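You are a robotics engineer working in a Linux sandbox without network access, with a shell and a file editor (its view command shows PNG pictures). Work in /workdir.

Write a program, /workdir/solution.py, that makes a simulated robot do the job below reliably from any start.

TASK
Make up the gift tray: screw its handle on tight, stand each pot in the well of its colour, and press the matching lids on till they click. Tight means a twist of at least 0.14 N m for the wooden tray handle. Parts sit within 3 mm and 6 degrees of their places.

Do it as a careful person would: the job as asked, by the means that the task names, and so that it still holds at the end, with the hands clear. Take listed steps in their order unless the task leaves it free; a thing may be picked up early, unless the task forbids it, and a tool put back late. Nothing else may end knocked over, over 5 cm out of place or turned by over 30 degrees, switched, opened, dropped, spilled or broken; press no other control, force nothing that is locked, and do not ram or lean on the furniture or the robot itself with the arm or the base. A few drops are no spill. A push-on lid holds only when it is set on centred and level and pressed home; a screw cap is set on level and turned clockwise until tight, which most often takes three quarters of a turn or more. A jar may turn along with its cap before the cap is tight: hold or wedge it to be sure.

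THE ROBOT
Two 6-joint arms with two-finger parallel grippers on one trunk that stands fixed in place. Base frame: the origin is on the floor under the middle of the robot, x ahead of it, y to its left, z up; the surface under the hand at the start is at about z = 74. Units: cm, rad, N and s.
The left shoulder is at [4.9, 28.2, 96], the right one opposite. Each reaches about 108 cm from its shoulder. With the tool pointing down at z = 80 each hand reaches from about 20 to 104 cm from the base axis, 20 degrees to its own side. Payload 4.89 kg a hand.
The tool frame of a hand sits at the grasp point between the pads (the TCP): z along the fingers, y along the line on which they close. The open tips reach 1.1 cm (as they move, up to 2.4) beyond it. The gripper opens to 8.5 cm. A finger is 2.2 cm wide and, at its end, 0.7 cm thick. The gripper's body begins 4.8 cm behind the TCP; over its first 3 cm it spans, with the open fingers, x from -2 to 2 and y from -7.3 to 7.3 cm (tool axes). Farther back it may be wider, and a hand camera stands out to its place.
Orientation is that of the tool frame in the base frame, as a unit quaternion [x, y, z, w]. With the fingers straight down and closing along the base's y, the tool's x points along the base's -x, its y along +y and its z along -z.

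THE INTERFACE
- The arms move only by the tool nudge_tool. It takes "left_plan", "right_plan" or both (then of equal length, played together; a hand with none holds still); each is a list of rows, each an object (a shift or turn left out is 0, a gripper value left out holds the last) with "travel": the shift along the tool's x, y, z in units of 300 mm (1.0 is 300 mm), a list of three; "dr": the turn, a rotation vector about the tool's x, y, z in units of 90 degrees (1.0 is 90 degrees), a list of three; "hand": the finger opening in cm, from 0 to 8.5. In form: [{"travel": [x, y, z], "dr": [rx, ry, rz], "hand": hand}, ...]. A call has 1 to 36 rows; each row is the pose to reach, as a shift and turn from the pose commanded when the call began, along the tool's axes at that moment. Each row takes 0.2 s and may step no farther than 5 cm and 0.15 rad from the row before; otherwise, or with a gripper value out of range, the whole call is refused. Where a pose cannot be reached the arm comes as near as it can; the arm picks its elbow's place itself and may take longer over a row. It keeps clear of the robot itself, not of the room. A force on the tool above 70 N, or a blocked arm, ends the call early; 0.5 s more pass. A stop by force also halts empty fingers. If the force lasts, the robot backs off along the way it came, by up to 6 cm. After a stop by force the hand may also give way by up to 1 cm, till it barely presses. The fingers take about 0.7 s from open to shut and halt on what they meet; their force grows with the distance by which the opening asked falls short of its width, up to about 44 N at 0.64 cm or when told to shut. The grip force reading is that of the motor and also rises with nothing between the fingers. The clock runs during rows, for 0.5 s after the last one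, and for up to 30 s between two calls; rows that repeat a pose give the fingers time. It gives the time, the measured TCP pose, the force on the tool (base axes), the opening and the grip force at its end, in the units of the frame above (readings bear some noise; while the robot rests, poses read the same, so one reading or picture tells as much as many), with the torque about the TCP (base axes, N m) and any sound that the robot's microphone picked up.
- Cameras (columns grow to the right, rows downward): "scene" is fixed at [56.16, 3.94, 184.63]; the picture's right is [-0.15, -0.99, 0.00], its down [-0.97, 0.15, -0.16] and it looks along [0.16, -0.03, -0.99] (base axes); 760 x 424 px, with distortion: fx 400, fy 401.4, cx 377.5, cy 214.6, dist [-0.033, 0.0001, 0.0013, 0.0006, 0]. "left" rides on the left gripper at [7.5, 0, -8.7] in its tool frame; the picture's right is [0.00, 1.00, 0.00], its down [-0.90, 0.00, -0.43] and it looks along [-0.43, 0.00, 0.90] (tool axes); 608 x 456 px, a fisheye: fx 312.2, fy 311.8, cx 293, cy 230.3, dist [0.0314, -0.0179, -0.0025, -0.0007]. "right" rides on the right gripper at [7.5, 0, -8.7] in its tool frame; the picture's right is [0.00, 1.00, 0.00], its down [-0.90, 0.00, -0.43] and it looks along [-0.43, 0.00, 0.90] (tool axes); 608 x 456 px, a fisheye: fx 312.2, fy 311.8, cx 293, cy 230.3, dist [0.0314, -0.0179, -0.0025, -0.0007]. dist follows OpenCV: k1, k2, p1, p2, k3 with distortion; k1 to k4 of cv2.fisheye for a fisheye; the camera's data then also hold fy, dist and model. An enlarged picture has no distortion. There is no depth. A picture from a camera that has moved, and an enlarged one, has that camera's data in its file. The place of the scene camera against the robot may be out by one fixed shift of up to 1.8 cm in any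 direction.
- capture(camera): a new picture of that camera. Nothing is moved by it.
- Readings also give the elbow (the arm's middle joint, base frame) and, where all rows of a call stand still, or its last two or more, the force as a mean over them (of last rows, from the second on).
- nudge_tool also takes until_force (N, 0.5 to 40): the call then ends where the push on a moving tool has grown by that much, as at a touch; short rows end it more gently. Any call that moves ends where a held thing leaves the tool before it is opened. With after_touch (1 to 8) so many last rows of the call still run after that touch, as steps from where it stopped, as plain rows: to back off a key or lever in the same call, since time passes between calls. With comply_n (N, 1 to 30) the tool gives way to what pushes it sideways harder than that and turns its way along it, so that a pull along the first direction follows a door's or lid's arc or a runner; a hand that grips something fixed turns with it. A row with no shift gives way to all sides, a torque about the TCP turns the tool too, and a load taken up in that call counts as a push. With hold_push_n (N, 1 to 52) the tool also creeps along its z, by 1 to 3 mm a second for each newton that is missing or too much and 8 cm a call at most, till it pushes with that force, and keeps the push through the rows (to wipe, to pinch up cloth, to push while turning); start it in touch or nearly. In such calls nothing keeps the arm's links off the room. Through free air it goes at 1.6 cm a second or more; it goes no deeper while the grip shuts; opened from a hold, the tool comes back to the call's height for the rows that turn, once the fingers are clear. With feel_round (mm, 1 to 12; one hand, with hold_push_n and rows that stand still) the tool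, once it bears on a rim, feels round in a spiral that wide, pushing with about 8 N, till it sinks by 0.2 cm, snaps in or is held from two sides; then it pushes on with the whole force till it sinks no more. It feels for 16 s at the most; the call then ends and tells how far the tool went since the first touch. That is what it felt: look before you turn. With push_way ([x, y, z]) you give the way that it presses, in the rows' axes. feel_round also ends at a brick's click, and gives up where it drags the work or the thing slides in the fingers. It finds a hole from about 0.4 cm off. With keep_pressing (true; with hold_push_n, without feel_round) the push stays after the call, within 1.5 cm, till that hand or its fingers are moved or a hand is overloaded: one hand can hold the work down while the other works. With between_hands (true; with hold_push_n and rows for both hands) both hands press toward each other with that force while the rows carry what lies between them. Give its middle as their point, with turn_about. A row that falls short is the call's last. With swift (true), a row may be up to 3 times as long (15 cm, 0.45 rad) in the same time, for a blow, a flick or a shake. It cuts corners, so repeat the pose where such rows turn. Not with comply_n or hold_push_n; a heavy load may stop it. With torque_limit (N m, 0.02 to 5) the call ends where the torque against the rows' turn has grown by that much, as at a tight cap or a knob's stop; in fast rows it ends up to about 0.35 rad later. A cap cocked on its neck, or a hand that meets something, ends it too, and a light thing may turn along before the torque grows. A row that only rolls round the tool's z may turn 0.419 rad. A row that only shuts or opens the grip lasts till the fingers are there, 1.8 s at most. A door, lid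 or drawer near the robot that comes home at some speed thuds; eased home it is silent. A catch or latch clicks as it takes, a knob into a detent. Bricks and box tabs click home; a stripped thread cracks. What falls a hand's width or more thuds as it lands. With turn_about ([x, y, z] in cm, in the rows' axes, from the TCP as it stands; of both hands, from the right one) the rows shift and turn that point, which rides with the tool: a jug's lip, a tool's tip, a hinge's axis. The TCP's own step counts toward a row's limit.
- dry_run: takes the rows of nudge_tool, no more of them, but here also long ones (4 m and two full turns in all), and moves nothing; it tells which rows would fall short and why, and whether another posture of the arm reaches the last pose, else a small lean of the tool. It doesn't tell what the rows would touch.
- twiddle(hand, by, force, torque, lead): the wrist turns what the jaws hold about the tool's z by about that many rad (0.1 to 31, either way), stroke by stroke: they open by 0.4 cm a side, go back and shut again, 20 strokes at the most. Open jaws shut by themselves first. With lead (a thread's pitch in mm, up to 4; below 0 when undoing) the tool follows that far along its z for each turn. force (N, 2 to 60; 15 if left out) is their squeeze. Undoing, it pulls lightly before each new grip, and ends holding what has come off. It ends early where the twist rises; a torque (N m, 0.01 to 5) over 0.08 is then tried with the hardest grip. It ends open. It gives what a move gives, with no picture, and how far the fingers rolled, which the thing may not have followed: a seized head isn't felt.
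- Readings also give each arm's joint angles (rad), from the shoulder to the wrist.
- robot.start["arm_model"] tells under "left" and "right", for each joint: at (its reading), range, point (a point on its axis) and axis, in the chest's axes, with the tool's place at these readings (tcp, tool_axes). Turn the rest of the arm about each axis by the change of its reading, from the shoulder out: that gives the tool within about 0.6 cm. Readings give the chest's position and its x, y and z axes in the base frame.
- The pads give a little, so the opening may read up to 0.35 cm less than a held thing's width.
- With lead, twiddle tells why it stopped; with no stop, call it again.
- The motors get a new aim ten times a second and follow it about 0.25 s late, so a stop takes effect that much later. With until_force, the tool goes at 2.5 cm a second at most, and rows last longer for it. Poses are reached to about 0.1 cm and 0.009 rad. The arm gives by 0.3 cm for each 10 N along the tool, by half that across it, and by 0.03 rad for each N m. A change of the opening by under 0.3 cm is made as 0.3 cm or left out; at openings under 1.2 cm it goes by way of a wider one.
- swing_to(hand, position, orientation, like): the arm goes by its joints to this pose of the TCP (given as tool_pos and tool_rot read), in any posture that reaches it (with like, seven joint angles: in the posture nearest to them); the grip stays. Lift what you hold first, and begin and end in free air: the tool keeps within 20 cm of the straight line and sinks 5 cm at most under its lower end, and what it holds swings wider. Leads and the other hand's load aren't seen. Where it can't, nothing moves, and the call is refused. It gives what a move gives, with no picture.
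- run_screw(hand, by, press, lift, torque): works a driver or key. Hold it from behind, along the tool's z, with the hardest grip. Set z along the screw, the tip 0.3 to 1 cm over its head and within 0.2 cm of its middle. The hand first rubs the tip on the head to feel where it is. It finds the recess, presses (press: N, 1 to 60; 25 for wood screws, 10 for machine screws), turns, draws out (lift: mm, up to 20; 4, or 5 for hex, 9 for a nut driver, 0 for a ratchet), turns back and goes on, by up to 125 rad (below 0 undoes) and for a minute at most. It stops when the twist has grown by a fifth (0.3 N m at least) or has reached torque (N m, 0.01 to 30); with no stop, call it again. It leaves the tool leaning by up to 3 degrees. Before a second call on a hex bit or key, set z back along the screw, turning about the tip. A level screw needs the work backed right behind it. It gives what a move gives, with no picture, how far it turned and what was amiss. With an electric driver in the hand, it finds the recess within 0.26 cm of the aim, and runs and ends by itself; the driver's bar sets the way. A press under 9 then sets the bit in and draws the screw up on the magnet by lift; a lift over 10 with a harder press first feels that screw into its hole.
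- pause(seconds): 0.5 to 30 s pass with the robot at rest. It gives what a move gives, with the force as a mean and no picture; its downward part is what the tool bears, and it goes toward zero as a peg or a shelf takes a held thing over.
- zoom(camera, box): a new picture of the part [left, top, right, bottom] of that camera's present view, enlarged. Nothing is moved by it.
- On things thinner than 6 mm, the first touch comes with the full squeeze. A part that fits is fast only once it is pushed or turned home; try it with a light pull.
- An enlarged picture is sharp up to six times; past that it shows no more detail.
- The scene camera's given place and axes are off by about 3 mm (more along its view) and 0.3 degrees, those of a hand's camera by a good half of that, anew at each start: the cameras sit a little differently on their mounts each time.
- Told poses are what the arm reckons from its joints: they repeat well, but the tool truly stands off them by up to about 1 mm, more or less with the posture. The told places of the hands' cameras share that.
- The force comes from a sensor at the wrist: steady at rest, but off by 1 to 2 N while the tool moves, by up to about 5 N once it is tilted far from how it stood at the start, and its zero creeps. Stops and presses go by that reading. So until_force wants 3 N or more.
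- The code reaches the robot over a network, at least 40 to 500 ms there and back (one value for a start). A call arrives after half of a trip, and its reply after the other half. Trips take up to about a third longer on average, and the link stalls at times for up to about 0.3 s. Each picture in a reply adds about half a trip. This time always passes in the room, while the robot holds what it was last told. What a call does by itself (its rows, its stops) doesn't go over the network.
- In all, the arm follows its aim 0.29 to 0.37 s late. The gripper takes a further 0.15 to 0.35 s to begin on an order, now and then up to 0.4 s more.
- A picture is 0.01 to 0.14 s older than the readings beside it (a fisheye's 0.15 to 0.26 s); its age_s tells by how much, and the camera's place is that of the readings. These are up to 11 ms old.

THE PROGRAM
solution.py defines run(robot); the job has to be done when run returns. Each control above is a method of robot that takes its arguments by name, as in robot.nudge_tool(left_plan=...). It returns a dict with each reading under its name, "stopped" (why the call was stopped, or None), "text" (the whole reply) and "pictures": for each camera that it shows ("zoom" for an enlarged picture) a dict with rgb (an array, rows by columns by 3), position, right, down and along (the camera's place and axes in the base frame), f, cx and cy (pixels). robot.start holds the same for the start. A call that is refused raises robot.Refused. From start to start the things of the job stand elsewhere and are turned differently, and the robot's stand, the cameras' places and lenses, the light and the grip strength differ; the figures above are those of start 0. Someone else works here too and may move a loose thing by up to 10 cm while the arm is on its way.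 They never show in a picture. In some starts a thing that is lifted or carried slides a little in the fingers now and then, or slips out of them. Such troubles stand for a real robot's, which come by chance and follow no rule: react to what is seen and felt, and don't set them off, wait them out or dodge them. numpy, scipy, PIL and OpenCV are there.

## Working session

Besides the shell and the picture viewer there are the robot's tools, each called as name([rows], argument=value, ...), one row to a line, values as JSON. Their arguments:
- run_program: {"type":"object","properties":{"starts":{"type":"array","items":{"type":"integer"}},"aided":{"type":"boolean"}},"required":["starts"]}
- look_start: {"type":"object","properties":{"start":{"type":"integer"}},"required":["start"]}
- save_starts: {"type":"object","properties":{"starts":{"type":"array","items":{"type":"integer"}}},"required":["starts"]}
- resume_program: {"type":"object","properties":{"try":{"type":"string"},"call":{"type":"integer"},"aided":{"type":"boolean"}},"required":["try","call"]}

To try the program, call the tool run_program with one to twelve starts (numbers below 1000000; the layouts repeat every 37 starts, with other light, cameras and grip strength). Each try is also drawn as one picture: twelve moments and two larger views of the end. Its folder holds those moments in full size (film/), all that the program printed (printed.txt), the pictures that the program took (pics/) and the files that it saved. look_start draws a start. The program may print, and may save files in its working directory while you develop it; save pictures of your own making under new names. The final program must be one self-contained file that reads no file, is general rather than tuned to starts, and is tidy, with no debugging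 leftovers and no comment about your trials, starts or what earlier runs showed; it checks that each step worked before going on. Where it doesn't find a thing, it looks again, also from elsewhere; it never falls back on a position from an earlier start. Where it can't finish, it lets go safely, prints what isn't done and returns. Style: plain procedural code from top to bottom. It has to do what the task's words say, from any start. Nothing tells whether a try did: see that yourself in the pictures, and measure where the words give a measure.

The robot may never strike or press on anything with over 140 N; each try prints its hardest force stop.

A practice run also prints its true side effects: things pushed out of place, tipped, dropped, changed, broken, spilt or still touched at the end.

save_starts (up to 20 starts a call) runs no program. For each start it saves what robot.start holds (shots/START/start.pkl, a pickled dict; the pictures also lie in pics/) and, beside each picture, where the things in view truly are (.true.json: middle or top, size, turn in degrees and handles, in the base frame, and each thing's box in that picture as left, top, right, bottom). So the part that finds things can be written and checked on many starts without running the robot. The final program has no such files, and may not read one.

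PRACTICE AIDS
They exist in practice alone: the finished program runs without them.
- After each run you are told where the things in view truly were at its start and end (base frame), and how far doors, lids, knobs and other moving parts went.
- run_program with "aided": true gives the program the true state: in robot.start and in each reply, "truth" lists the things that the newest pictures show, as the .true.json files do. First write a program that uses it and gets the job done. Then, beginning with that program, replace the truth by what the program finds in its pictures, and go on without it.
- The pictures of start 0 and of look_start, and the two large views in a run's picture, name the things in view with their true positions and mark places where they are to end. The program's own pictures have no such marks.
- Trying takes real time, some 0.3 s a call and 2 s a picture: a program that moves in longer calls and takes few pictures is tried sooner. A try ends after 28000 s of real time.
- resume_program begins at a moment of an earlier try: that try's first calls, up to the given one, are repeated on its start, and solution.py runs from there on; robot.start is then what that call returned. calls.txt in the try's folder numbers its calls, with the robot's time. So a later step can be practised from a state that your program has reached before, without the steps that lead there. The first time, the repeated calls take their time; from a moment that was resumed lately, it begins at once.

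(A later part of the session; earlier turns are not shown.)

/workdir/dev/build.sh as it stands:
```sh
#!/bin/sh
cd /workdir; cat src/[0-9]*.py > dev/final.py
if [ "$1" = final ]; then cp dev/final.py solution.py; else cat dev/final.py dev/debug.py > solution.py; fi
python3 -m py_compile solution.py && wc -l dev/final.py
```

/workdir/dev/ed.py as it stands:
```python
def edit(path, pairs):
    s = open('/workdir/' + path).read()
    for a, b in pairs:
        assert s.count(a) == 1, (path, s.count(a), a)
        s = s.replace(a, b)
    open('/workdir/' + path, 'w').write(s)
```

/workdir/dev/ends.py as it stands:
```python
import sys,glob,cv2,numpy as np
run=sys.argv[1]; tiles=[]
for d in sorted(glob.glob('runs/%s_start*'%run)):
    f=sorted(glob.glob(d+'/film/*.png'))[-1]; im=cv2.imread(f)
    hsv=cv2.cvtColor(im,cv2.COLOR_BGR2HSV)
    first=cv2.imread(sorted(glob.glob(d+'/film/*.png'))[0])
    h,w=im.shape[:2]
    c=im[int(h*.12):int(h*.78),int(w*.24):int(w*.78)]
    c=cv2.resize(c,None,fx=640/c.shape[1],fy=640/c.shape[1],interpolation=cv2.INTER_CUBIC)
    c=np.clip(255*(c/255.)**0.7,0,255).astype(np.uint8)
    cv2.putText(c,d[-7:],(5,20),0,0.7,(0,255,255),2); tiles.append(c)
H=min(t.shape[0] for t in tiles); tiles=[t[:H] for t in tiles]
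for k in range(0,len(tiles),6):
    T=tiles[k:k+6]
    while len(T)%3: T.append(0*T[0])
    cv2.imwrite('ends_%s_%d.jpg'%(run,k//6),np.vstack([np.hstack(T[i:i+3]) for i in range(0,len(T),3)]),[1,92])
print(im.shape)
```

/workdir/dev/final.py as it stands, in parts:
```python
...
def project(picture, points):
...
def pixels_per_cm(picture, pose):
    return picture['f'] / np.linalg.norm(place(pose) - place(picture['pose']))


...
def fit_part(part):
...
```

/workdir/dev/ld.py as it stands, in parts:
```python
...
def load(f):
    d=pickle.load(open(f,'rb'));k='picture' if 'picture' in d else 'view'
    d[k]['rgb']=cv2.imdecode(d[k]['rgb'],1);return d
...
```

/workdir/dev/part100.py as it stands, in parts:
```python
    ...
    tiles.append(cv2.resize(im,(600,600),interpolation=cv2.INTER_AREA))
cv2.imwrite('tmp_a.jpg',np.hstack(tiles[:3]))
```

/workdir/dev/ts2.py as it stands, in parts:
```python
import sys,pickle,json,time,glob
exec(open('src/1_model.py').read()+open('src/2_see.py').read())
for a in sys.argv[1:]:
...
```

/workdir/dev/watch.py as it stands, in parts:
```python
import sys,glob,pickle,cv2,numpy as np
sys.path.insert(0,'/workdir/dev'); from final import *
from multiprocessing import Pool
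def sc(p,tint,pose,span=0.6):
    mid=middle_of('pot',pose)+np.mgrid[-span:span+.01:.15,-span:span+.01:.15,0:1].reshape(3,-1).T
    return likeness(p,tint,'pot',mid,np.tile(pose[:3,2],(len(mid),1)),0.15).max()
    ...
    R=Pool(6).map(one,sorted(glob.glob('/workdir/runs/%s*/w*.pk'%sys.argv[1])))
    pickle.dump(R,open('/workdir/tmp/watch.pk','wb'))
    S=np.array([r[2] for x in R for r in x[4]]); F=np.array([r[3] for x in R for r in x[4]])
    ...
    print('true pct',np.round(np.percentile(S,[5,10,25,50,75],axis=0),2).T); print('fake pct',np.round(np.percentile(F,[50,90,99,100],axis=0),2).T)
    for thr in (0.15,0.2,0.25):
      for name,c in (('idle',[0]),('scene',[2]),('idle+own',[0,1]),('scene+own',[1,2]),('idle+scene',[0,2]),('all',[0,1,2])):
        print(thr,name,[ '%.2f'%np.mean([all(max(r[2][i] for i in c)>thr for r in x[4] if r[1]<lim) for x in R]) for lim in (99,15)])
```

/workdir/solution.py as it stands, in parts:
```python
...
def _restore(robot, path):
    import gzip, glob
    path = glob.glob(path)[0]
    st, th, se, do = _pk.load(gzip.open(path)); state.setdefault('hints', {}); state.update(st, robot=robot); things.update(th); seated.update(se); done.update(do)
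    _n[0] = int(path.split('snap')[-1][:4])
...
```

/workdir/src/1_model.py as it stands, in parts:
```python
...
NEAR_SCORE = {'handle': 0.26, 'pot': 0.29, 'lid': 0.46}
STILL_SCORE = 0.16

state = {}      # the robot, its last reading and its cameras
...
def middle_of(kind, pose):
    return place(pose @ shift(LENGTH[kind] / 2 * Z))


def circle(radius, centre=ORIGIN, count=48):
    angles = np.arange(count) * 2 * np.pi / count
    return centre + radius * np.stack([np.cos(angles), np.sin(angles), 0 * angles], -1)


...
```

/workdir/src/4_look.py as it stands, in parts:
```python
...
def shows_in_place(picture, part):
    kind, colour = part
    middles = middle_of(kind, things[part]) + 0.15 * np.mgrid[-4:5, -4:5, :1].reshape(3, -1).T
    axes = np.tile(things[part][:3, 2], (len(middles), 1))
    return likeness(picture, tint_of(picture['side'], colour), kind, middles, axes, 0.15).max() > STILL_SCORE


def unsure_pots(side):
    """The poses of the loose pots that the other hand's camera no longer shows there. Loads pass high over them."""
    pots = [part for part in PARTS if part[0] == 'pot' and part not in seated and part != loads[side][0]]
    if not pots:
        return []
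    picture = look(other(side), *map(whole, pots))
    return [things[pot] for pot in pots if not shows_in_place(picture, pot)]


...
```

```bash
cd /workdir; cat > dev/watchshow.py <<'E'
import sys,pickle,cv2,numpy as np
sys.path.insert(0,'/workdir/dev'); from final import *
R=pickle.load(open('tmp/watch.pk','rb')); tiles=[]
for f,side,part,ts,out in R:
    for col,near,row,fake in out:
        if row[0]<=0.16:
            d=pickle.load(open(f,'rb')); T=[]
            for k in ('idle','own'):
                p=dict(d['pics'][k],rgb=cv2.imdecode(d['pics'][k]['rgb'],1)); pose=d['things']['pot',col]
                c=project(p,middle_of('pot',pose)); r=7*pixels_per_cm(p,pose)
                M=np.array([[110/r,0,110-c[0]*110/r],[0,110/r,110-c[1]*110/r]])
                im=cv2.warpAffine(np.ascontiguousarray((255*(p['rgb'][:,:,::-1]/255.)**.6).astype(np.uint8)),M,(220,220))
                cv2.circle(im,(110,110),3,(0,255,255),-1); T.append(im)
            im=np.hstack(T); cv2.putText(im,'%s %s %s n%.0f %.2f %.2f'%(f.split('start')[1][:-3],side[0],col,near,row[0],row[1]),(3,15),0,.5,(0,255,255),1); tiles.append(im)
print(len(tiles))
while len(tiles)%4: tiles.append(0*tiles[0])
cv2.imwrite('tmp_a.jpg',np.vstack([np.hstack(tiles[i:i+4]) for i in range(0,len(tiles),4)]))
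E
python dev/watchshow.py
```

```text
16
```

View /workdir/tmp_a.jpg

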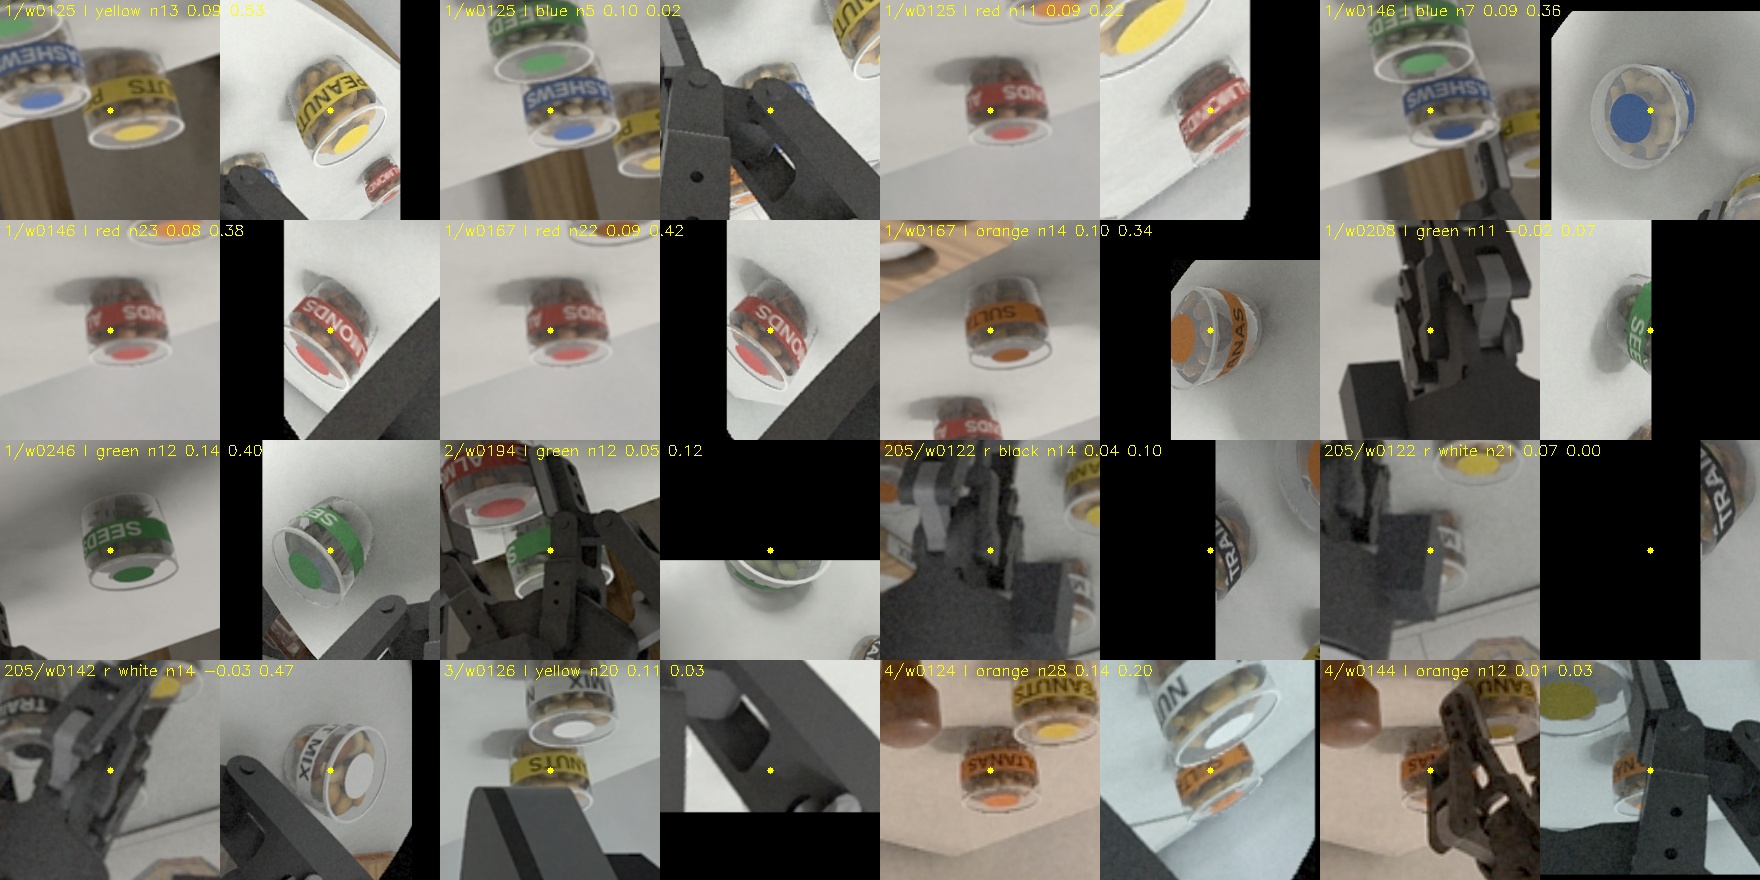

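```bash
cd /workdir; sed -i 's/span=0.6/span=1.5/; s/for thr in (0.15,0.2,0.25)/for thr in (0.14,0.16,0.18,0.2)/; s/for lim in (99,15)/for lim in (99,17)/' dev/watch.py; OMP_NUM_THREADS=1 python dev/watch.py 044 | grep -v scene
```

```text
48 carries 216 pots; tray scores [0.18 0.29 0.45]
true pct [[0.18 0.28 0.37 0.42 0.46]
 [0.   0.   0.   0.02 0.1 ]
 [0.08 0.2  0.35 0.43 0.49]]
fake pct [[0.03 0.11 0.19 0.23]
 [0.01 0.06 0.16 0.25]
 [0.02 0.05 0.17 0.23]]
0.14 idle ['0.88', '0.90']
0.14 idle+own ['0.90', '0.92']
0.14 all ['0.96', '0.96']
0.16 idle ['0.85', '0.90']
0.16 idle+own ['0.90', '0.92']
0.16 all ['0.96', '0.96']
0.18 idle ['0.83', '0.90']
0.18 idle+own ['0.85', '0.90']
0.18 all ['0.94', '0.94']
0.2 idle ['0.83', '0.90']
0.2 idle+own ['0.83', '0.90']
0.2 all ['0.94', '0.94']
```

```bash
cd /workdir; python - <<'E'
import sys; sys.path.insert(0,'dev')
from ed import edit
edit('src/1_model.py',[("STILL_SCORE = 0.16","STILL_SCORE = 0.18")])
edit('src/4_look.py',[("np.mgrid[-4:5, -4:5, :1]","np.mgrid[-10:11, -10:11, :1]"),
("that the other hand's camera no longer shows there. Loads pass high over them.","that the other hand's camera does not show there. A load passes high near them.")])
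E
sh dev/build.sh; awk 'length>120' dev/final.py; cp runs/044_start205/snap0108_pot_purple.gz tmp/snap0108_p.gz; cat >> solution.py <<'E'

def run(robot):
    _restore(robot, '/workdir/tmp/snap0108_p.gz'); state.update(reading=robot.start, unsure=[])
    for part in [('pot', 'purple'), ('pot', 'yellow')]:
        state['part'] = part; fit_part(part)
E
grep -n "_restore" -r runs/0[23]*/solution.py | grep -v "def _restore" | tail -2
```

```text
1419 dev/final.py
runs/022_start11/solution.py:1448:    _restore(robot, '/workdir/runs/020_start11/snap0570*')
runs/032_start82/solution.py:1465:        reading = state['reading']; _restore(state['robot'], SNAP); state['reading'] = reading; _n[0] = CALL
```

resume_program(try="039_start205", call=107)

```text
start 205: the program ran to its end; ended at 477 s after 39 calls; force stops 0; side effects: none; picture: runs/045_start205/film.png
truly, at the start (base frame, cm): wooden gift tray middle [85.5, -6.5, 75.7], turned -90.0 degrees; red band pot middle [85.7, 30.1, 76.1], turned -105.0 degrees; blue band pot middle [68.0, -0.2, 76.1], turned -72.0 degrees; yellow band pot middle [82.7, 21.1, 76.1], turned -85.0 degrees; purple band pot middle [72.1, 20.6, 76.1], turned 101.0 degrees; green band pot middle [70.4, 33.3, 76.1], turned 7.0 degrees; orange band pot middle [73.6, 12.2, 76.1], turned 14.0 degrees; white band pot middle [92.6, 11.7, 76.1], turned -179.0 degrees; black band pot middle [84.9, 11.3, 76.1], turned 107.0 degrees; red pot lid middle [69.8, -36.4, 74.6], turned -178.0 degrees; blue pot lid middle [68.1, -44.8, 74.6], turned 168.0 degrees; yellow pot lid middle [97.0, -25.0, 74.6], turned 113.0 degrees; purple pot lid middle [98.5, -34.5, 74.6], turned -165.0 degrees; green pot lid middle [68.8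, -28.0, 74.6], turned 172.0 degrees; orange pot lid middle [67.3, -16.5, 74.6], turned 157.0 degrees; white pot lid middle [77.2, -40.5, 74.6], turned -93.0 degrees
truly, at the end (base frame, cm): wooden gift tray middle [85.5, -6.8, 75.7], turned -90.0 degrees; red band pot middle [85.7, 30.1, 76.1], turned -105.0 degrees; blue band pot middle [71.7, 5.7, 76.1], turned -70.0 degrees; yellow band pot middle [85.4, -15.3, 76.8], turned -101.0 degrees; purple band pot middle [91.5, -12.8, 76.8], turned 29.0 degrees; green band pot middle [70.4, 33.3, 76.1], turned 7.0 degrees; orange band pot middle [73.6, 12.2, 76.1], turned 14.0 degrees; white band pot middle [92.6, 11.7, 76.1], turned -179.0 degrees; black band pot middle [84.9, 11.3, 76.1], turned 107.0 degrees; red pot lid middle [69.8, -36.4, 74.6], turned -178.0 degrees; blue pot lid middle [68.1, -44.8, 74.6], turned 168.0 degrees; yellow pot lid middle [97.0, -25.0, 74.6], turned 113.0 degrees; purple pot lid middle [98.5, -34.5, 74.6], turned -165.0 degrees; green pot lid middle [68.8, -28.0, 74.6], turned 172.0 degrees; orange pot lid middle [67.3, -16.5, 74.6], turned 157.0 degrees; white pot lid middle [77.2, -40.5, 74.6], turned -93.0 degrees
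```

```bash
cd /workdir; grep -E "UNSURE|TROUBLE|set_down/travel" runs/045_start205/log.txt | cut -c1-150; sh dev/build.sh final; cmp solution.py dev/final.py && cp solution.py old/solution_046.py; python -m pyflakes solution.py 2>&1 | head
```

```text
UNSURE #117 ['blue', 'black', 'white']
  #118 408.5 set_down/travel/follow right [72.03, 20.48, 83.56] F [0.6, -0.7, -0.6] gap 4.42 12.9   
  #119 413.8 set_down/travel/follow right [72.23, 4.46, 83.62] F [0.2, 0.3, -0.6] gap 4.42 12.4   
  #120 419.1 set_down/travel/follow right [75.21, -19.55, 80.25] F [0.5, 0.1, -0.8] gap 4.42 12.9   
  #121 424.5 set_down/travel/follow right [91.39, -12.8, 81.45] F [0.0, 0.1, -0.4] gap 4.42 13.0   
  #123 426.9 set_down/travel/follow right [91.33, -12.89, 81.45] F [0.5, -0.2, -0.3] gap 4.42 12.9   
  #124 428.1 set_down/travel/follow right [91.26, -12.75, 81.35] F [0.2, -0.3, -0.3] gap 4.42 12.7   
UNSURE #138 ['blue', 'white']
  #139 455.5 set_down/travel/follow right [82.51, 20.64, 83.55] F [0.2, -1.3, -1.3] gap 4.45 13.5   
  #140 460.8 set_down/travel/follow right [66.49, 11.38, 83.62] F [0.1, -0.6, -1.3] gap 4.45 13.6   
  #141 466.1 set_down/travel/follow right [80.29, -11.11, 83.57] F [0.5, -1.2, -0.8] gap 4.45 13.2   
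  #142 468.2 set_down/travel/follow right [84.97, -15.56, 81.35] F [0.3, -1.3, -1.5] gap 4.45 13.2   
1419 dev/final.py
python3.13: No module named pyflakes
```

run_program(starts=[300,303,306,309,312,316,319,322,325,328,331,334])

```text
start 300: the program ran to its end; ended at 1356 s after 625 calls; force stops 0; side effects: none; picture: runs/046_start300/film.png
truly, at the start (base frame, cm): wooden gift tray middle [84.2, 1.6, 75.7], turned -90.0 degrees; red band pot middle [66.0, 28.9, 76.1], turned -150.0 degrees; blue band pot middle [67.1, 16.6, 76.1], turned 128.0 degrees; yellow band pot middle [92.6, 21.1, 76.1], turned -52.0 degrees; purple band pot middle [74.2, 36.1, 76.1], turned 18.0 degrees; green band pot middle [83.7, 19.7, 76.1], turned -117.0 degrees; orange band pot middle [102.6, 26.9, 76.1], turned -66.0 degrees; white band pot middle [92.9, 34.4, 76.1], turned 141.0 degrees; black band pot middle [71.1, -17.3, 76.1], turned 148.0 degrees; red pot lid middle [64.0, -30.6, 74.6], turned 139.0 degrees; blue pot lid middle [92.7, -20.8, 74.6], turned -170.0 degrees; yellow pot lid middle [80.9, -21.7, 74.6], turned 50.0 degrees; purple pot lid middle [85.2, -32.9, 74.6], turned 101.0 degrees; green pot lid middle [63.9, -6.2, 74.6], turned 110.0 degrees; orange pot lid middle [62.3, -17.0, 74.6], turned -105.0 degrees; white pot lid middle [97.7, -36.9, 74.6], turned 86.0 degrees
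truly, at the end (base frame, cm): wooden gift tray middle [84.3, 1.9, 75.7], turned -90.0 degrees; red band pot middle [75.9, 1.9, 76.8], turned 142.0 degrees; blue band pot middle [78.4, -4.0, 76.8], turned -166.0 degrees; yellow band pot middle [84.4, -6.5, 76.8], turned -72.0 degrees; purple band pot middle [90.5, -4.1, 76.8], turned -45.0 degrees; green band pot middle [92.7, 1.9, 76.8], turned -105.0 degrees; orange band pot middle [90.3, 8.0, 76.8], turned -118.0 degrees; white band pot middle [84.4, 10.2, 76.8], turned 79.0 degrees; black band pot middle [78.3, 7.7, 76.8], turned 104.0 degrees; red pot lid middle [75.9, 1.9, 78.6], turned 125.0 degrees; blue pot lid middle [78.4, -4.0, 78.6], turned 151.0 degrees; yellow pot lid middle [84.4, -6.5, 78.6], turned 66.0 degrees; purple pot lid middle [90.5, -4.1, 78.6], turned -101.0 degrees; green pot lid middle [92.7, 1.9, 78.6], turned 70.0 degrees; orange pot lid middle [90.3, 8.0, 78.6], turned -48.0 degrees; white pot lid middle [84.4, 10.2, 78.6], turned 111.0 degrees
Trouble: the wooden handle does not go down into its place
Trouble: the blue pot is not where it was
The gift tray is made up.

start 303: the program ran to its end; ended at 1110 s after 499 calls; force stops 0; side effects: none; picture: runs/046_start303/film.png
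truly, at the start (base frame, cm): wooden gift tray middle [73.0, -10.8, 75.7], turned -93.0 degrees; red band pot middle [92.8, 20.2, 76.1], turned -14.0 degrees; blue band pot middle [79.7, 25.9, 76.1], turned 135.0 degrees; yellow band pot middle [79.4, 6.5, 76.1], turned -75.0 degrees; purple band pot middle [71.0, 26.2, 76.1], turned 147.0 degrees; green band pot middle [72.6, 9.4, 76.1], turned -180.0 degrees; orange band pot middle [88.2, 10.1, 76.1], turned 3.0 degrees; white band pot middle [91.4, 0.4, 76.1], turned 7.0 degrees; black band pot middle [74.5, 17.4, 76.1], turned 174.0 degrees; red pot lid middle [66.8, -39.1, 74.6], turned -95.0 degrees; blue pot lid middle [91.4, -25.7, 74.6], turned -2.0 degrees; yellow pot lid middle [87.4, -33.0, 74.6], turned 88.0 degrees; purple pot lid middle [98.8, -40.8, 74.6], turned 86.0 degrees; green pot lid middle [78.2, -31.4, 74.6], turned 151.0 degrees; orange pot lid middle [66.1, -48.3, 74.6], turned -156.0 degrees; white pot lid middle [85.6, -41.1, 74.6], turned 146.0 degrees
truly, at the end (base frame, cm): wooden gift tray middle [73.0, -10.7, 75.7], turned -93.0 degrees; red band pot middle [64.7, -10.2, 76.8], turned -89.0 degrees; blue band pot middle [66.7, -16.3, 76.8], turned -129.0 degrees; yellow band pot middle [72.6, -19.1, 76.8], turned -152.0 degrees; purple band pot middle [78.7, -17.0, 76.8], turned 178.0 degrees; green band pot middle [81.5, -11.1, 76.8], turned -178.0 degrees; orange band pot middle [79.2, -5.0, 76.8], turned 105.0 degrees; white band pot middle [73.5, -2.2, 76.8], turned -91.0 degrees; black band pot middle [67.4, -4.4, 76.8], turned 141.0 degrees; red pot lid middle [64.7, -10.2, 78.6], turned -97.0 degrees; blue pot lid middle [66.7, -16.3, 78.6], turned -48.0 degrees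; yellow pot lid middle [72.6, -19.1, 78.6], turned 86.0 degrees; purple pot lid middle [78.7, -17.0, 78.6], turned -49.0 degrees; green pot lid middle [81.5, -11.1, 78.6], turned 105.0 degrees; orange pot lid middle [79.2, -5.0, 78.6], turned -171.0 degrees; white pot lid middle [73.5, -2.2, 78.6], turned 119.0 degrees
The gift tray is made up.

start 306: the program ran to its end; ended at 1184 s after 547 calls; force stops 0; side effects: none; picture: runs/046_start306/film.png
truly, at the start (base frame, cm): wooden gift tray middle [84.0, 5.6, 75.7], turned -175.0 degrees; red band pot middle [65.1, 3.3, 76.1], turned -95.0 degrees; blue band pot middle [74.4, 33.4, 76.1], turned 67.0 degrees; yellow band pot middle [65.8, 23.4, 76.1], turned -180.0 degrees; purple band pot middle [64.2, 40.5, 76.1], turned 5.0 degrees; green band pot middle [74.2, 41.7, 76.1], turned -173.0 degrees; orange band pot middle [89.7, 38.4, 76.1], turned -11.0 degrees; white band pot middle [86.2, 24.7, 76.1], turned 127.0 degrees; black band pot middle [93.8, 25.9, 76.1], turned 5.0 degrees; red pot lid middle [65.2, -23.6, 74.6], turned 166.0 degrees; blue pot lid middle [85.2, -16.4, 74.6], turned -165.0 degrees; yellow pot lid middle [74.1, -15.9, 74.6], turned -17.0 degrees; purple pot lid middle [75.2, -23.7, 74.6], turned -176.0 degrees; green pot lid middle [63.2, -12.5, 74.6], turned -97.0 degrees; orange pot lid middle [93.9, -16.5, 74.6], turned 27.0 degrees; white pot lid middle [82.3, -31.7, 74.6], turned -102.0 degrees
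truly, at the end (base frame, cm): wooden gift tray middle [84.0, 5.7, 75.7], turned -175.0 degrees; red band pot middle [83.1, 14.0, 76.8], turned 0.0 degrees; blue band pot middle [77.6, 11.0, 76.8], turned 97.0 degrees; yellow band pot middle [75.5, 5.0, 76.8], turned -155.0 degrees; purple band pot middle [78.6, -0.7, 76.8], turned -40.0 degrees; green band pot middle [84.7, -2.7, 76.8], turned 91.0 degrees; orange band pot middle [90.5, 0.3, 76.8], turned -74.0 degrees; white band pot middle [92.4, 6.5, 76.8], turned 77.0 degrees; black band pot middle [89.3, 12.2, 76.8], turned -1.0 degrees; red pot lid middle [83.1, 14.0, 78.6], turned -40.0 degrees; blue pot lid middle [77.6, 11.0, 78.6], turned -48.0 degrees; yellow pot lid middle [75.5, 5.0, 78.6], turned -76.0 degrees; purple pot lid middle [78.6, -0.7, 78.6], turned 93.0 degrees; green pot lid middle [84.7, -2.7, 78.6], turned -116.0 degrees; orange pot lid middle [90.5, 0.3, 78.6], turned 52.0 degrees; white pot lid middle [92.4, 6.5, 78.6], turned -46.0 degrees
Trouble: the blue pot is not where it was
The gift tray is made up.

start 309: the program ran to its end; ended at 1165 s after 467 calls; force stops 0; side effects: none; picture: runs/046_start309/film.png
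truly, at the start (base frame, cm): wooden gift tray middle [81.7, -4.5, 75.7], turned -88.0 degrees; red band pot middle [76.9, 26.8, 76.1], turned -6.0 degrees; blue band pot middle [90.4, 14.1, 76.1], turned 111.0 degrees; yellow band pot middle [99.7, 18.5, 76.1], turned 149.0 degrees; purple band pot middle [62.1, 18.8, 76.1], turned -5.0 degrees; green band pot middle [69.8, 31.3, 76.1], turned 109.0 degrees; orange band pot middle [62.8, 8.3, 76.1], turned -170.0 degrees; white band pot middle [85.5, 29.9, 76.1], turned -153.0 degrees; black band pot middle [73.1, 15.4, 76.1], turned -39.0 degrees; red pot lid middle [64.2, -15.9, 74.6], turned -176.0 degrees; blue pot lid middle [96.7, -43.4, 74.6], turned 73.0 degrees; yellow pot lid middle [76.1, -43.5, 74.6], turned 143.0 degrees; purple pot lid middle [83.4, -27.9, 74.6], turned -80.0 degrees; green pot lid middle [65.0, -43.6, 74.6], turned -67.0 degrees; orange pot lid middle [91.7, -25.3, 74.6], turned 84.0 degrees; white pot lid middle [72.8, -34.8, 74.6], turned -81.0 degrees
truly, at the end (base frame, cm): wooden gift tray middle [81.6, -4.9, 75.7], turned -90.0 degrees; red band pot middle [73.1, -4.9, 76.8], turned -30.0 degrees; blue band pot middle [75.6, -10.8, 76.8], turned 79.0 degrees; yellow band pot middle [81.6, -13.3, 76.8], turned 152.0 degrees; purple band pot middle [87.5, -10.9, 76.8], turned -41.0 degrees; green band pot middle [90.0, -4.8, 76.8], turned 154.0 degrees; orange band pot middle [87.6, 1.1, 76.8], turned 130.0 degrees; white band pot middle [81.7, 3.6, 76.8], turned 139.0 degrees; black band pot middle [75.5, 1.0, 76.8], turned -99.0 degrees; red pot lid middle [73.1, -4.9, 78.6], turned 132.0 degrees; blue pot lid middle [75.6, -10.8, 78.6], turned 41.0 degrees; yellow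 pot lid middle [81.6, -13.3, 78.6], turned -154.0 degrees; purple pot lid middle [87.5, -10.9, 78.6], turned -92.0 degrees; green pot lid middle [90.0, -4.8, 78.6], turned -127.0 degrees; orange pot lid middle [87.6, 1.1, 78.6], turned 55.0 degrees; white pot lid middle [81.7, 3.6, 78.6], turned -110.0 degrees
The gift tray is made up.

start 312: the program ran to its end; ended at 1066 s after 483 calls; force stops 0; side effects: none; picture: runs/046_start312/film.png
truly, at the start (base frame, cm): wooden gift tray middle [82.6, -0.4, 75.7], turned -98.0 degrees; red band pot middle [62.4, 7.3, 76.1], turned 73.0 degrees; blue band pot middle [94.5, 22.0, 76.1], turned -11.0 degrees; yellow band pot middle [68.2, 31.2, 76.1], turned -77.0 degrees; purple band pot middle [64.2, 38.4, 76.1], turned -103.0 degrees; green band pot middle [76.9, 32.8, 76.1], turned 108.0 degrees; orange band pot middle [75.7, 23.1, 76.1], turned 56.0 degrees; white band pot middle [92.0, 33.4, 76.1], turned 173.0 degrees; black band pot middle [67.6, 22.7, 76.1], turned -142.0 degrees; red pot lid middle [67.3, -29.8, 74.6], turned 57.0 degrees; blue pot lid middle [90.5, -36.0, 74.6], turned 42.0 degrees; yellow pot lid middle [81.3, -24.7, 74.6], turned 56.0 degrees; purple pot lid middle [90.1, -23.2, 74.6], turned -101.0 degrees; green pot lid middle [63.4, -5.7, 74.6], turned -24.0 degrees; orange pot lid middle [61.9, -38.9, 74.6], turned -160.0 degrees; white pot lid middle [66.5, -19.1, 74.6], turned 87.0 degrees
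truly, at the end (base frame, cm): wooden gift tray middle [82.9, -0.9, 75.7], turned -99.0 degrees; red band pot middle [74.6, 0.5, 76.8], turned 72.0 degrees; blue band pot middle [76.1, -5.8, 76.8], turned -31.0 degrees; yellow band pot middle [81.7, -9.2, 76.8], turned 91.0 degrees; purple band pot middle [87.8, -7.8, 76.8], turned -71.0 degrees; green band pot middle [91.2, -2.2, 76.8], turned -148.0 degrees; orange band pot middle [89.7, 4.0, 76.8], turned 146.0 degrees; white band pot middle [84.1, 7.4, 76.8], turned 108.0 degrees; black band pot middle [78.0, 6.0, 76.8], turned 149.0 degrees; red pot lid middle [74.6, 0.5, 78.6], turned 25.0 degrees; blue pot lid middle [76.1, -5.8, 78.6], turned 6.0 degrees; yellow pot lid middle [81.7, -9.2, 78.6], turned 16.0 degrees; purple pot lid middle [87.8, -7.8, 78.6], turned -77.0 degrees; green pot lid middle [91.2, -2.2, 78.6], turned 120.0 degrees; orange pot lid middle [89.7, 4.0, 78.6], turned -129.0 degrees; white pot lid middle [84.1, 7.4, 78.6], turned -121.0 degrees
The gift tray is made up.

start 316: the program ran to its end; ended at 1254 s after 523 calls; force stops 0; side effects: none; picture: runs/046_start316/film.png
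truly, at the start (base frame, cm): wooden gift tray middle [85.5, -6.5, 75.7], turned -90.0 degrees; red band pot middle [85.7, 30.1, 76.1], turned -105.0 degrees; blue band pot middle [68.0, -0.2, 76.1], turned -72.0 degrees; yellow band pot middle [82.7, 21.1, 76.1], turned -85.0 degrees; purple band pot middle [72.1, 20.6, 76.1], turned 101.0 degrees; green band pot middle [70.4, 33.2, 76.1], turned 7.0 degrees; orange band pot middle [73.6, 12.2, 76.1], turned 14.0 degrees; white band pot middle [92.6, 11.6, 76.1], turned -179.0 degrees; black band pot middle [84.9, 11.3, 76.1], turned 107.0 degrees; red pot lid middle [69.8, -36.5, 74.6], turned -178.0 degrees; blue pot lid middle [68.0, -44.9, 74.6], turned 168.0 degrees; yellow pot lid middle [97.0, -25.1, 74.6], turned 113.0 degrees; purple pot lid middle [98.5, -34.6, 74.6], turned -165.0 degrees; green pot lid middle [68.8, -28.0, 74.6], turned 172.0 degrees; orange pot lid middle [67.3, -16.5, 74.6], turned 157.0 degrees; white pot lid middle [77.2, -40.5, 74.6], turned -94.0 degrees
truly, at the end (base frame, cm): wooden gift tray middle [85.6, -6.7, 75.7], turned -90.0 degrees; red band pot middle [77.1, -6.5, 76.8], turned -57.0 degrees; blue band pot middle [79.6, -12.7, 76.8], turned -24.0 degrees; yellow band pot middle [85.5, -15.2, 76.8], turned -99.0 degrees; purple band pot middle [91.6, -12.6, 76.8], turned 29.0 degrees; green band pot middle [94.0, -6.7, 76.8], turned 35.0 degrees; orange band pot middle [91.6, -0.8, 76.8], turned -86.0 degrees; white band pot middle [85.7, 1.8, 76.8], turned -95.0 degrees; black band pot middle [79.8, -0.6, 76.8], turned 54.0 degrees; red pot lid middle [77.1, -6.5, 78.6], turned 170.0 degrees; blue pot lid middle [79.6, -12.7, 78.6], turned 115.0 degrees;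 yellow pot lid middle [85.5, -15.2, 78.6], turned 149.0 degrees; purple pot lid middle [91.6, -12.6, 78.6], turned -141.0 degrees; green pot lid middle [94.0, -6.7, 78.6], turned -20.0 degrees; orange pot lid middle [91.6, -0.8, 78.6], turned 89.0 degrees; white pot lid middle [85.7, 1.8, 78.6], turned 43.0 degrees
Trouble: the orange pot is not where it was
The gift tray is made up.

start 319: the program ran to its end; ended at 1222 s after 510 calls; force stops 0; side effects: none; picture: runs/046_start319/film.png
truly, at the start (base frame, cm): wooden gift tray middle [85.3, 10.7, 75.7], turned -85.0 degrees; red band pot middle [82.9, 44.0, 76.1], turned -54.0 degrees; blue band pot middle [63.8, 1.8, 76.1], turned 16.0 degrees; yellow band pot middle [84.1, 31.1, 76.1], turned -46.0 degrees; purple band pot middle [64.6, 16.3, 76.1], turned -69.0 degrees; green band pot middle [97.7, 35.0, 76.1], turned -156.0 degrees; orange band pot middle [70.0, 46.2, 76.1], turned -65.0 degrees; white band pot middle [65.0, 35.9, 76.1], turned 25.0 degrees; black band pot middle [74.2, 28.9, 76.1], turned -90.0 degrees; red pot lid middle [65.0, -20.4, 74.6], turned 164.0 degrees; blue pot lid middle [89.0, -11.2, 74.6], turned 148.0 degrees; yellow pot lid middle [102.8, -21.6, 74.6], turned 45.0 degrees; purple pot lid middle [80.3, -9.1, 74.6], turned -95.0 degrees; green pot lid middle [64.5, -8.5, 74.6], turned -145.0 degrees; orange pot lid middle [87.0, -20.5, 74.6], turned -62.0 degrees; white pot lid middle [65.1, -29.2, 74.6], turned -48.0 degrees
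truly, at the end (base frame, cm): wooden gift tray middle [85.4, 10.7, 75.7], turned -85.0 degrees; red band pot middle [77.0, 10.0, 76.8], turned -126.0 degrees; blue band pot middle [79.9, 4.3, 76.8], turned -26.0 degrees; yellow band pot middle [86.1, 2.3, 76.8], turned -17.0 degrees; purple band pot middle [91.7, 5.2, 76.8], turned 32.0 degrees; green band pot middle [93.8, 11.3, 76.8], turned 153.0 degrees; orange band pot middle [91.0, 17.1, 76.8], turned 19.0 degrees; white band pot middle [84.7, 19.1, 76.8], turned -38.0 degrees; black band pot middle [79.1, 16.2, 76.8], turned -147.0 degrees; red pot lid middle [77.0, 10.0, 78.6], turned -139.0 degrees; blue pot lid middle [79.9, 4.3, 78.6], turned 100.0 degrees; yellow pot lid middle [86.1, 2.3, 78.6], turned 62.0 degrees; purple pot lid middle [91.7, 5.2, 78.6], turned -55.0 degrees; green pot lid middle [93.8, 11.3, 78.6], turned -120.0 degrees; orange pot lid middle [91.0, 17.1, 78.6], turned -62.0 degrees; white pot lid middle [84.7, 19.1, 78.6], turned 95.0 degrees
Trouble: the white lid slipped out of the fingers
The gift tray is made up.

start 322: the program ran to its end; ended at 1414 s after 563 calls; force stops 0; side effects: none; picture: runs/046_start322/film.png
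truly, at the start (base frame, cm): wooden gift tray middle [82.2, -12.4, 75.7], turned -87.0 degrees; red band pot middle [106.0, 15.8, 76.1], turned -33.0 degrees; blue band pot middle [62.5, -4.6, 76.1], turned 100.0 degrees; yellow band pot middle [88.9, 11.9, 76.1], turned -33.0 degrees; purple band pot middle [66.4, 5.3, 76.1], turned -144.0 degrees; green band pot middle [72.9, 28.6, 76.1], turned 11.0 degrees; orange band pot middle [64.5, 17.9, 76.1], turned 56.0 degrees; white band pot middle [79.6, 9.1, 76.1], turned -94.0 degrees; black band pot middle [62.5, -12.1, 76.1], turned -29.0 degrees; red pot lid middle [93.2, -30.5, 74.6], turned 87.0 degrees; blue pot lid middle [71.8, -30.8, 74.6], turned -69.0 degrees; yellow pot lid middle [79.1, -51.0, 74.6], turned 28.0 degrees; purple pot lid middle [80.7, -31.8, 74.6], turned 114.0 degrees; green pot lid middle [63.6, -24.5, 74.6], turned 170.0 degrees; orange pot lid middle [105.5, -44.5, 74.6], turned -159.0 degrees; white pot lid middle [63.6, -47.3, 74.6], turned 8.0 degrees
truly, at the end (base frame, cm): wooden gift tray middle [82.2, -12.2, 75.7], turned -87.0 degrees; red band pot middle [73.8, -12.6, 76.8], turned -28.0 degrees; blue band pot middle [76.5, -18.6, 76.8], turned 51.0 degrees; yellow band pot middle [82.6, -20.7, 76.8], turned -35.0 degrees; purple band pot middle [88.6, -17.8, 76.8], turned -165.0 degrees; green band pot middle [90.7, -11.8, 76.8], turned 42.0 degrees; orange band pot middle [87.8, -6.0, 76.8], turned -70.0 degrees; white band pot middle [81.9, -3.8, 76.8], turned -151.0 degrees; black band pot middle [76.0, -6.7, 76.8], turned 19.0 degrees; red pot lid middle [73.8, -12.6, 78.6], turned 42.0 degrees; blue pot lid middle [76.5, -18.6, 78.6], turned -89.0 degrees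; yellow pot lid middle [82.6, -20.7, 78.6], turned 163.0 degrees; purple pot lid middle [88.6, -17.8, 78.6], turned 62.0 degrees; green pot lid middle [90.7, -11.8, 78.6], turned 101.0 degrees; orange pot lid middle [87.8, -6.0, 78.6], turned 132.0 degrees; white pot lid middle [81.9, -3.8, 78.6], turned -13.0 degrees
Trouble: the black pot is not where it was
The gift tray is made up.

start 325: the program ran to its end; ended at 1142 s after 469 calls; force stops 0; side effects: none; picture: runs/046_start325/film.png
truly, at the start (base frame, cm): wooden gift tray middle [81.3, 8.6, 75.7], turned -90.0 degrees; red band pot middle [93.3, 29.8, 76.1], turned 67.0 degrees; blue band pot middle [77.0, 51.0, 76.1], turned -44.0 degrees; yellow band pot middle [91.3, 42.9, 76.1], turned 27.0 degrees; purple band pot middle [83.7, 27.6, 76.1], turned -69.0 degrees; green band pot middle [66.6, 44.5, 76.1], turned 168.0 degrees; orange band pot middle [65.3, 36.1, 76.1], turned 129.0 degrees; white band pot middle [69.6, 26.1, 76.1], turned 116.0 degrees; black band pot middle [64.3, 6.3, 76.1], turned 63.0 degrees; red pot lid middle [99.3, -27.8, 74.6], turned -80.0 degrees; blue pot lid middle [89.8, -9.1, 74.6], turned -118.0 degrees; yellow pot lid middle [78.7, -10.3, 74.6], turned 168.0 degrees; purple pot lid middle [66.6, -11.6, 74.6], turned -111.0 degrees; green pot lid middle [60.9, -26.1, 74.6], turned 5.0 degrees; orange pot lid middle [68.4, -22.3, 74.6], turned 172.0 degrees; white pot lid middle [94.3, -17.9, 74.6], turned 76.0 degrees
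truly, at the end (base frame, cm): wooden gift tray middle [81.4, 8.4, 75.7], turned -90.0 degrees; red band pot middle [72.9, 8.6, 76.8], turned 6.0 degrees; blue band pot middle [75.3, 2.5, 76.8], turned -124.0 degrees; yellow band pot middle [81.3, 0.1, 76.8], turned 56.0 degrees; purple band pot middle [87.3, 2.5, 76.8], turned -30.0 degrees; green band pot middle [89.8, 8.3, 76.8], turned 88.0 degrees; orange band pot middle [87.4, 14.3, 76.8], turned -138.0 degrees; white band pot middle [81.5, 16.8, 76.8], turned 60.0 degrees; black band pot middle [75.5, 14.4, 76.8], turned -13.0 degrees; red pot lid middle [72.9, 8.6, 78.6], turned -133.0 degrees; blue pot lid middle [75.3, 2.5, 78.6], turned 157.0 degrees; yellow pot lid middle [81.3, 0.1, 78.6], turned 108.0 degrees; purple pot lid middle [87.3, 2.5, 78.6], turned -116.0 degrees; green pot lid middle [89.8, 8.3, 78.6], turned 28.0 degrees; orange pot lid middle [87.4, 14.3, 78.6], turned -66.0 degrees; white pot lid middle [81.5, 16.8, 78.6], turned 104.0 degrees
The gift tray is made up.

start 328: the program ran to its end; ended at 1167 s after 512 calls; force stops 0; side effects: none; picture: runs/046_start328/film.png
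truly, at the start (base frame, cm): wooden gift tray middle [84.0, -6.2, 75.7], turned -91.0 degrees; red band pot middle [70.9, 27.6, 76.1], turned -56.0 degrees; blue band pot middle [97.4, 13.4, 76.1], turned 149.0 degrees; yellow band pot middle [79.3, 25.9, 76.1], turned -58.0 degrees; purple band pot middle [89.4, 30.6, 76.1], turned 121.0 degrees; green band pot middle [102.3, 22.8, 76.1], turned -33.0 degrees; orange band pot middle [72.1, 18.0, 76.1], turned 22.0 degrees; white band pot middle [69.9, 10.6, 76.1], turned -78.0 degrees; black band pot middle [89.1, 22.2, 76.1], turned -63.0 degrees; red pot lid middle [69.3, -35.9, 74.6], turned -110.0 degrees; blue pot lid middle [100.2, -43.2, 74.6], turned 122.0 degrees; yellow pot lid middle [77.1, -24.7, 74.6], turned -88.0 degrees; purple pot lid middle [89.3, -36.4, 74.6], turned 172.0 degrees; green pot lid middle [65.4, -16.0, 74.6], turned 99.0 degrees; orange pot lid middle [87.9, -25.1, 74.6], turned 175.0 degrees; white pot lid middle [69.4, -45.6, 74.6], turned 78.0 degrees
truly, at the end (base frame, cm): wooden gift tray middle [84.1, -6.3, 75.7], turned -91.0 degrees; red band pot middle [75.5, -6.0, 76.8], turned -9.0 degrees; blue band pot middle [78.0, -12.2, 76.8], turned 132.0 degrees; yellow band pot middle [84.0, -14.8, 76.8], turned 97.0 degrees; purple band pot middle [89.9, -12.5, 76.8], turned 160.0 degrees; green band pot middle [92.7, -6.4, 76.8], turned -58.0 degrees; orange band pot middle [90.1, -0.4, 76.8], turned -43.0 degrees; white band pot middle [84.3, 2.1, 76.8], turned -127.0 degrees; black band pot middle [78.2, -0.2, 76.8], turned -124.0 degrees; red pot lid middle [75.5, -6.0, 78.6], turned -123.0 degrees; blue pot lid middle [78.0, -12.2, 78.6], turned 100.0 degrees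; yellow pot lid middle [84.0, -14.8, 78.6], turned -78.0 degrees; purple pot lid middle [89.9, -12.5, 78.6], turned -169.0 degrees; green pot lid middle [92.7, -6.4, 78.6], turned 34.0 degrees; orange pot lid middle [90.1, -0.4, 78.6], turned 130.0 degrees; white pot lid middle [84.3, 2.1, 78.6], turned -139.0 degrees
The gift tray is made up.

start 331: the program ran to its end; ended at 1219 s after 536 calls; force stops 0; side effects: none; picture: runs/046_start331/film.png
truly, at the start (base frame, cm): wooden gift tray middle [81.9, -4.6, 75.7], turned -88.0 degrees; red band pot middle [63.2, 2.3, 76.1], turned -110.0 degrees; blue band pot middle [63.6, -5.7, 76.1], turned 128.0 degrees; yellow band pot middle [99.1, 27.5, 76.1], turned -87.0 degrees; purple band pot middle [71.2, 29.1, 76.1], turned 103.0 degrees; green band pot middle [82.4, 24.2, 76.1], turned 36.0 degrees; orange band pot middle [76.4, 14.2, 76.1], turned 158.0 degrees; white band pot middle [87.3, 13.7, 76.1], turned -28.0 degrees; black band pot middle [67.2, 19.8, 76.1], turned -26.0 degrees; red pot lid middle [65.1, -28.5, 74.6], turned 50.0 degrees; blue pot lid middle [83.6, -29.0, 74.6], turned 178.0 degrees; yellow pot lid middle [64.8, -18.2, 74.6], turned -88.0 degrees; purple pot lid middle [95.0, -30.1, 74.6], turned -106.0 degrees; green pot lid middle [86.5, -45.9, 74.6], turned -111.0 degrees; orange pot lid middle [74.0, -31.4, 74.6], turned 165.0 degrees; white pot lid middle [63.9, -37.8, 74.6], turned 34.0 degrees
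truly, at the end (base frame, cm): wooden gift tray middle [82.2, -5.0, 75.7], turned -89.0 degrees; red band pot middle [73.9, -5.1, 76.8], turned -169.0 degrees; blue band pot middle [76.5, -11.1, 76.8], turned 13.0 degrees; yellow band pot middle [82.3, -13.6, 76.8], turned -14.0 degrees; purple band pot middle [88.4, -10.8, 76.8], turned 128.0 degrees; green band pot middle [90.7, -4.9, 76.8], turned 80.0 degrees; orange band pot middle [88.0, 1.0, 76.8], turned 87.0 degrees; white band pot middle [82.0, 3.4, 76.8], turned -96.0 degrees; black band pot middle [76.2, 0.9, 76.8], turned -33.0 degrees; red pot lid middle [73.9, -5.1, 78.6], turned 46.0 degrees; blue pot lid middle [76.5, -11.1, 78.6], turned 139.0 degrees; yellow pot lid middle [82.3, -13.6, 78.6], turned 16.0 degrees; purple pot lid middle [88.4, -10.8, 78.6], turned -85.0 degrees; green pot lid middle [90.7, -4.9, 78.6], turned -88.0 degrees; orange pot lid middle [88.0, 1.0, 78.6], turned 142.0 degrees; white pot lid middle [82.0, 3.4, 78.6], turned 19.0 degrees
Trouble: the green lid is not where it was
The gift tray is made up.

start 334: the program ran to its end; ended at 1186 s after 463 calls; force stops 0; side effects: none; picture: runs/046_start334/film.png
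truly, at the start (base frame, cm): wooden gift tray middle [82.4, 4.1, 75.7], turned -89.0 degrees; red band pot middle [98.2, 37.1, 76.1], turned 71.0 degrees; blue band pot middle [76.9, 35.2, 76.1], turned -43.0 degrees; yellow band pot middle [76.5, 43.5, 76.1], turned -104.0 degrees; purple band pot middle [63.3, 39.9, 76.1], turned -178.0 degrees; green band pot middle [72.3, 25.4, 76.1], turned 0.0 degrees; orange band pot middle [84.0, 23.8, 76.1], turned -159.0 degrees; white band pot middle [58.4, 19.8, 76.1], turned -126.0 degrees; black band pot middle [62.9, 9.3, 76.1], turned -146.0 degrees; red pot lid middle [62.7, 0.0, 74.6], turned -116.0 degrees; blue pot lid middle [71.6, -13.3, 74.6], turned 164.0 degrees; yellow pot lid middle [99.3, -29.9, 74.6], turned -171.0 degrees; purple pot lid middle [66.4, -24.9, 74.6], turned 122.0 degrees; green pot lid middle [59.6, -14.1, 74.6], turned 137.0 degrees; orange pot lid middle [82.0, -24.6, 74.6], turned 171.0 degrees; white pot lid middle [68.7, -35.4, 74.6], turned 171.0 degrees
truly, at the end (base frame, cm): wooden gift tray middle [82.5, 4.1, 75.7], turned -89.0 degrees; red band pot middle [74.1, 4.0, 76.8], turned 23.0 degrees; blue band pot middle [76.6, -2.0, 76.8], turned -113.0 degrees; yellow band pot middle [82.6, -4.3, 76.8], turned -107.0 degrees; purple band pot middle [88.7, -1.9, 76.8], turned -112.0 degrees; green band pot middle [91.0, 4.3, 76.8], turned -62.0 degrees; orange band pot middle [88.2, 10.3, 76.8], turned -61.0 degrees; white band pot middle [82.4, 12.6, 76.8], turned 179.0 degrees; black band pot middle [76.4, 10.0, 76.8], turned 172.0 degrees; red pot lid middle [74.1, 4.0, 78.6], turned -179.0 degrees; blue pot lid middle [76.6, -2.0, 78.6], turned 118.0 degrees; yellow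 pot lid middle [82.6, -4.3, 78.6], turned -170.0 degrees; purple pot lid middle [88.7, -1.9, 78.6], turned 112.0 degrees; green pot lid middle [91.0, 4.3, 78.6], turned -161.0 degrees; orange pot lid middle [88.2, 10.3, 78.6], turned 156.0 degrees; white pot lid middle [82.4, 12.6, 78.6], turned -93.0 degrees
The gift tray is made up.
```

```bash
cd /workdir; python dev/ends.py 046; cat dev/forces.py; ls runs/046_start300; ls runs/046_start300/pics | tr '\n' ' ' | sed 's/[0-9]*_[a-z]*.json //g' | cut -c1-1500; sed -n 60,70p runs/046_start300/calls.txt
```

```text
(400, 640, 3)
import re,glob,sys,numpy as np
vals=[]
for f in sorted(glob.glob('runs/%s*/log.txt'%(sys.argv[1] if len(sys.argv)>1 else ''))):
    for l in open(f):
        m=re.match(r'\s+(#\d+) \S+ (\S+) (\w+) (\[.*?\]) F (\[.*?\])',l)
        if m and 'follow' in m[2] and 'lower' not in m[2]:
            F=np.array(eval(m[5])); vals.append((np.linalg.norm(F),f.split('/')[1],m[1],m[2],m[4],m[5]))
v=np.array([x[0] for x in vals]); print(len(v),np.percentile(v,[50,90,99,99.9]))
for x in sorted(vals,reverse=True)[:int(sys.argv[2]) if len(sys.argv)>2 else 30]: print('%.1f'%x[0],*x[1:])
calls.txt
film
film.png
pics
printed.txt
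solution.py
000_left.png 000_right.png 000_scene.png 008_zoom.png 009_zoom.png 011_zoom.png 012_zoom.png 016_zoom.png 017_zoom.png 025_zoom.png 026_zoom.png 028_zoom.png 029_zoom.png 032_zoom.png 033_zoom.png 040_zoom.png 043_zoom.png 045_zoom.png 049_zoom.png 052_zoom.png 060_zoom.png 062_zoom.png 065_zoom.png 069_zoom.png 072_zoom.png 077_zoom.png 080_zoom.png 083_zoom.png 088_zoom.png 092_zoom.png 095_zoom.png 100_zoom.png 106_zoom.png 111_zoom.png 118_zoom.png 124_zoom.png 129_zoom.png 135_zoom.png 157_zoom.png 158_zoom.png 160_zoom.png 161_zoom.png 163_zoom.png 164_zoom.png 171_zoom.png 172_zoom.png 174_zoom.png 175_zoom.png 177_zoom.png 178_zoom.png 186_zoom.png 188_zoom.png 191_zoom.png 195_zoom.png 198_zoom.png 200_zoom.png 207_zoom.png 212_zoom.png 218_zoom.png 223_zoom.png 227_zoom.png 231_zoom.png 234_zoom.png 244_zoom.png 264_zoom.png 267_zoom.png 270_zoom.png 273_zoom.png 278_zoom.png 283_zoom.png 286_zoom.png 288_zoom.png 294_zoom.png 299_zoom.png 303_zoom.png 306_zoom.png 308_zoom.png 313_zoom.png 319_zoom.png 326_zoom.png 333_zoom.png 334_zoom.png 336_zoom.png 337_zoom.png 340_zoom.png 341_zoom.png 347_zoom.png 348_zoom.png 350_zoom.png 351_zoom.png 353_zoom.png 354_zoom.png 360_zoom.png 362_zoom.png 365_zoom.png 370_zoom.png 373_zoom.png 375_zoom.png 379_zoom.png 383_zoom.png 386_zoom.png 389_zoom.png 391_zoom.png 396_zoom.png 400_zoom.png 403_zoom.png 406_zoom.png 408_zoom.png 412_zoom.png 417_zoom.png 421_zoom.png 425_zoom.png 427_zoom.png 431_zoom.png 436_zoom.png 440
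60 123.5 s zoom
61 126.9 s nudge_tool
62 127.0 s zoom
63 132.1 s nudge_tool
64 133.4 s nudge_tool
65 133.5 s zoom
66 150.0 s nudge_tool
67 152.3 s nudge_tool
68 154.2 s nudge_tool
69 154.2 s zoom
70 156.0 s nudge_tool
```

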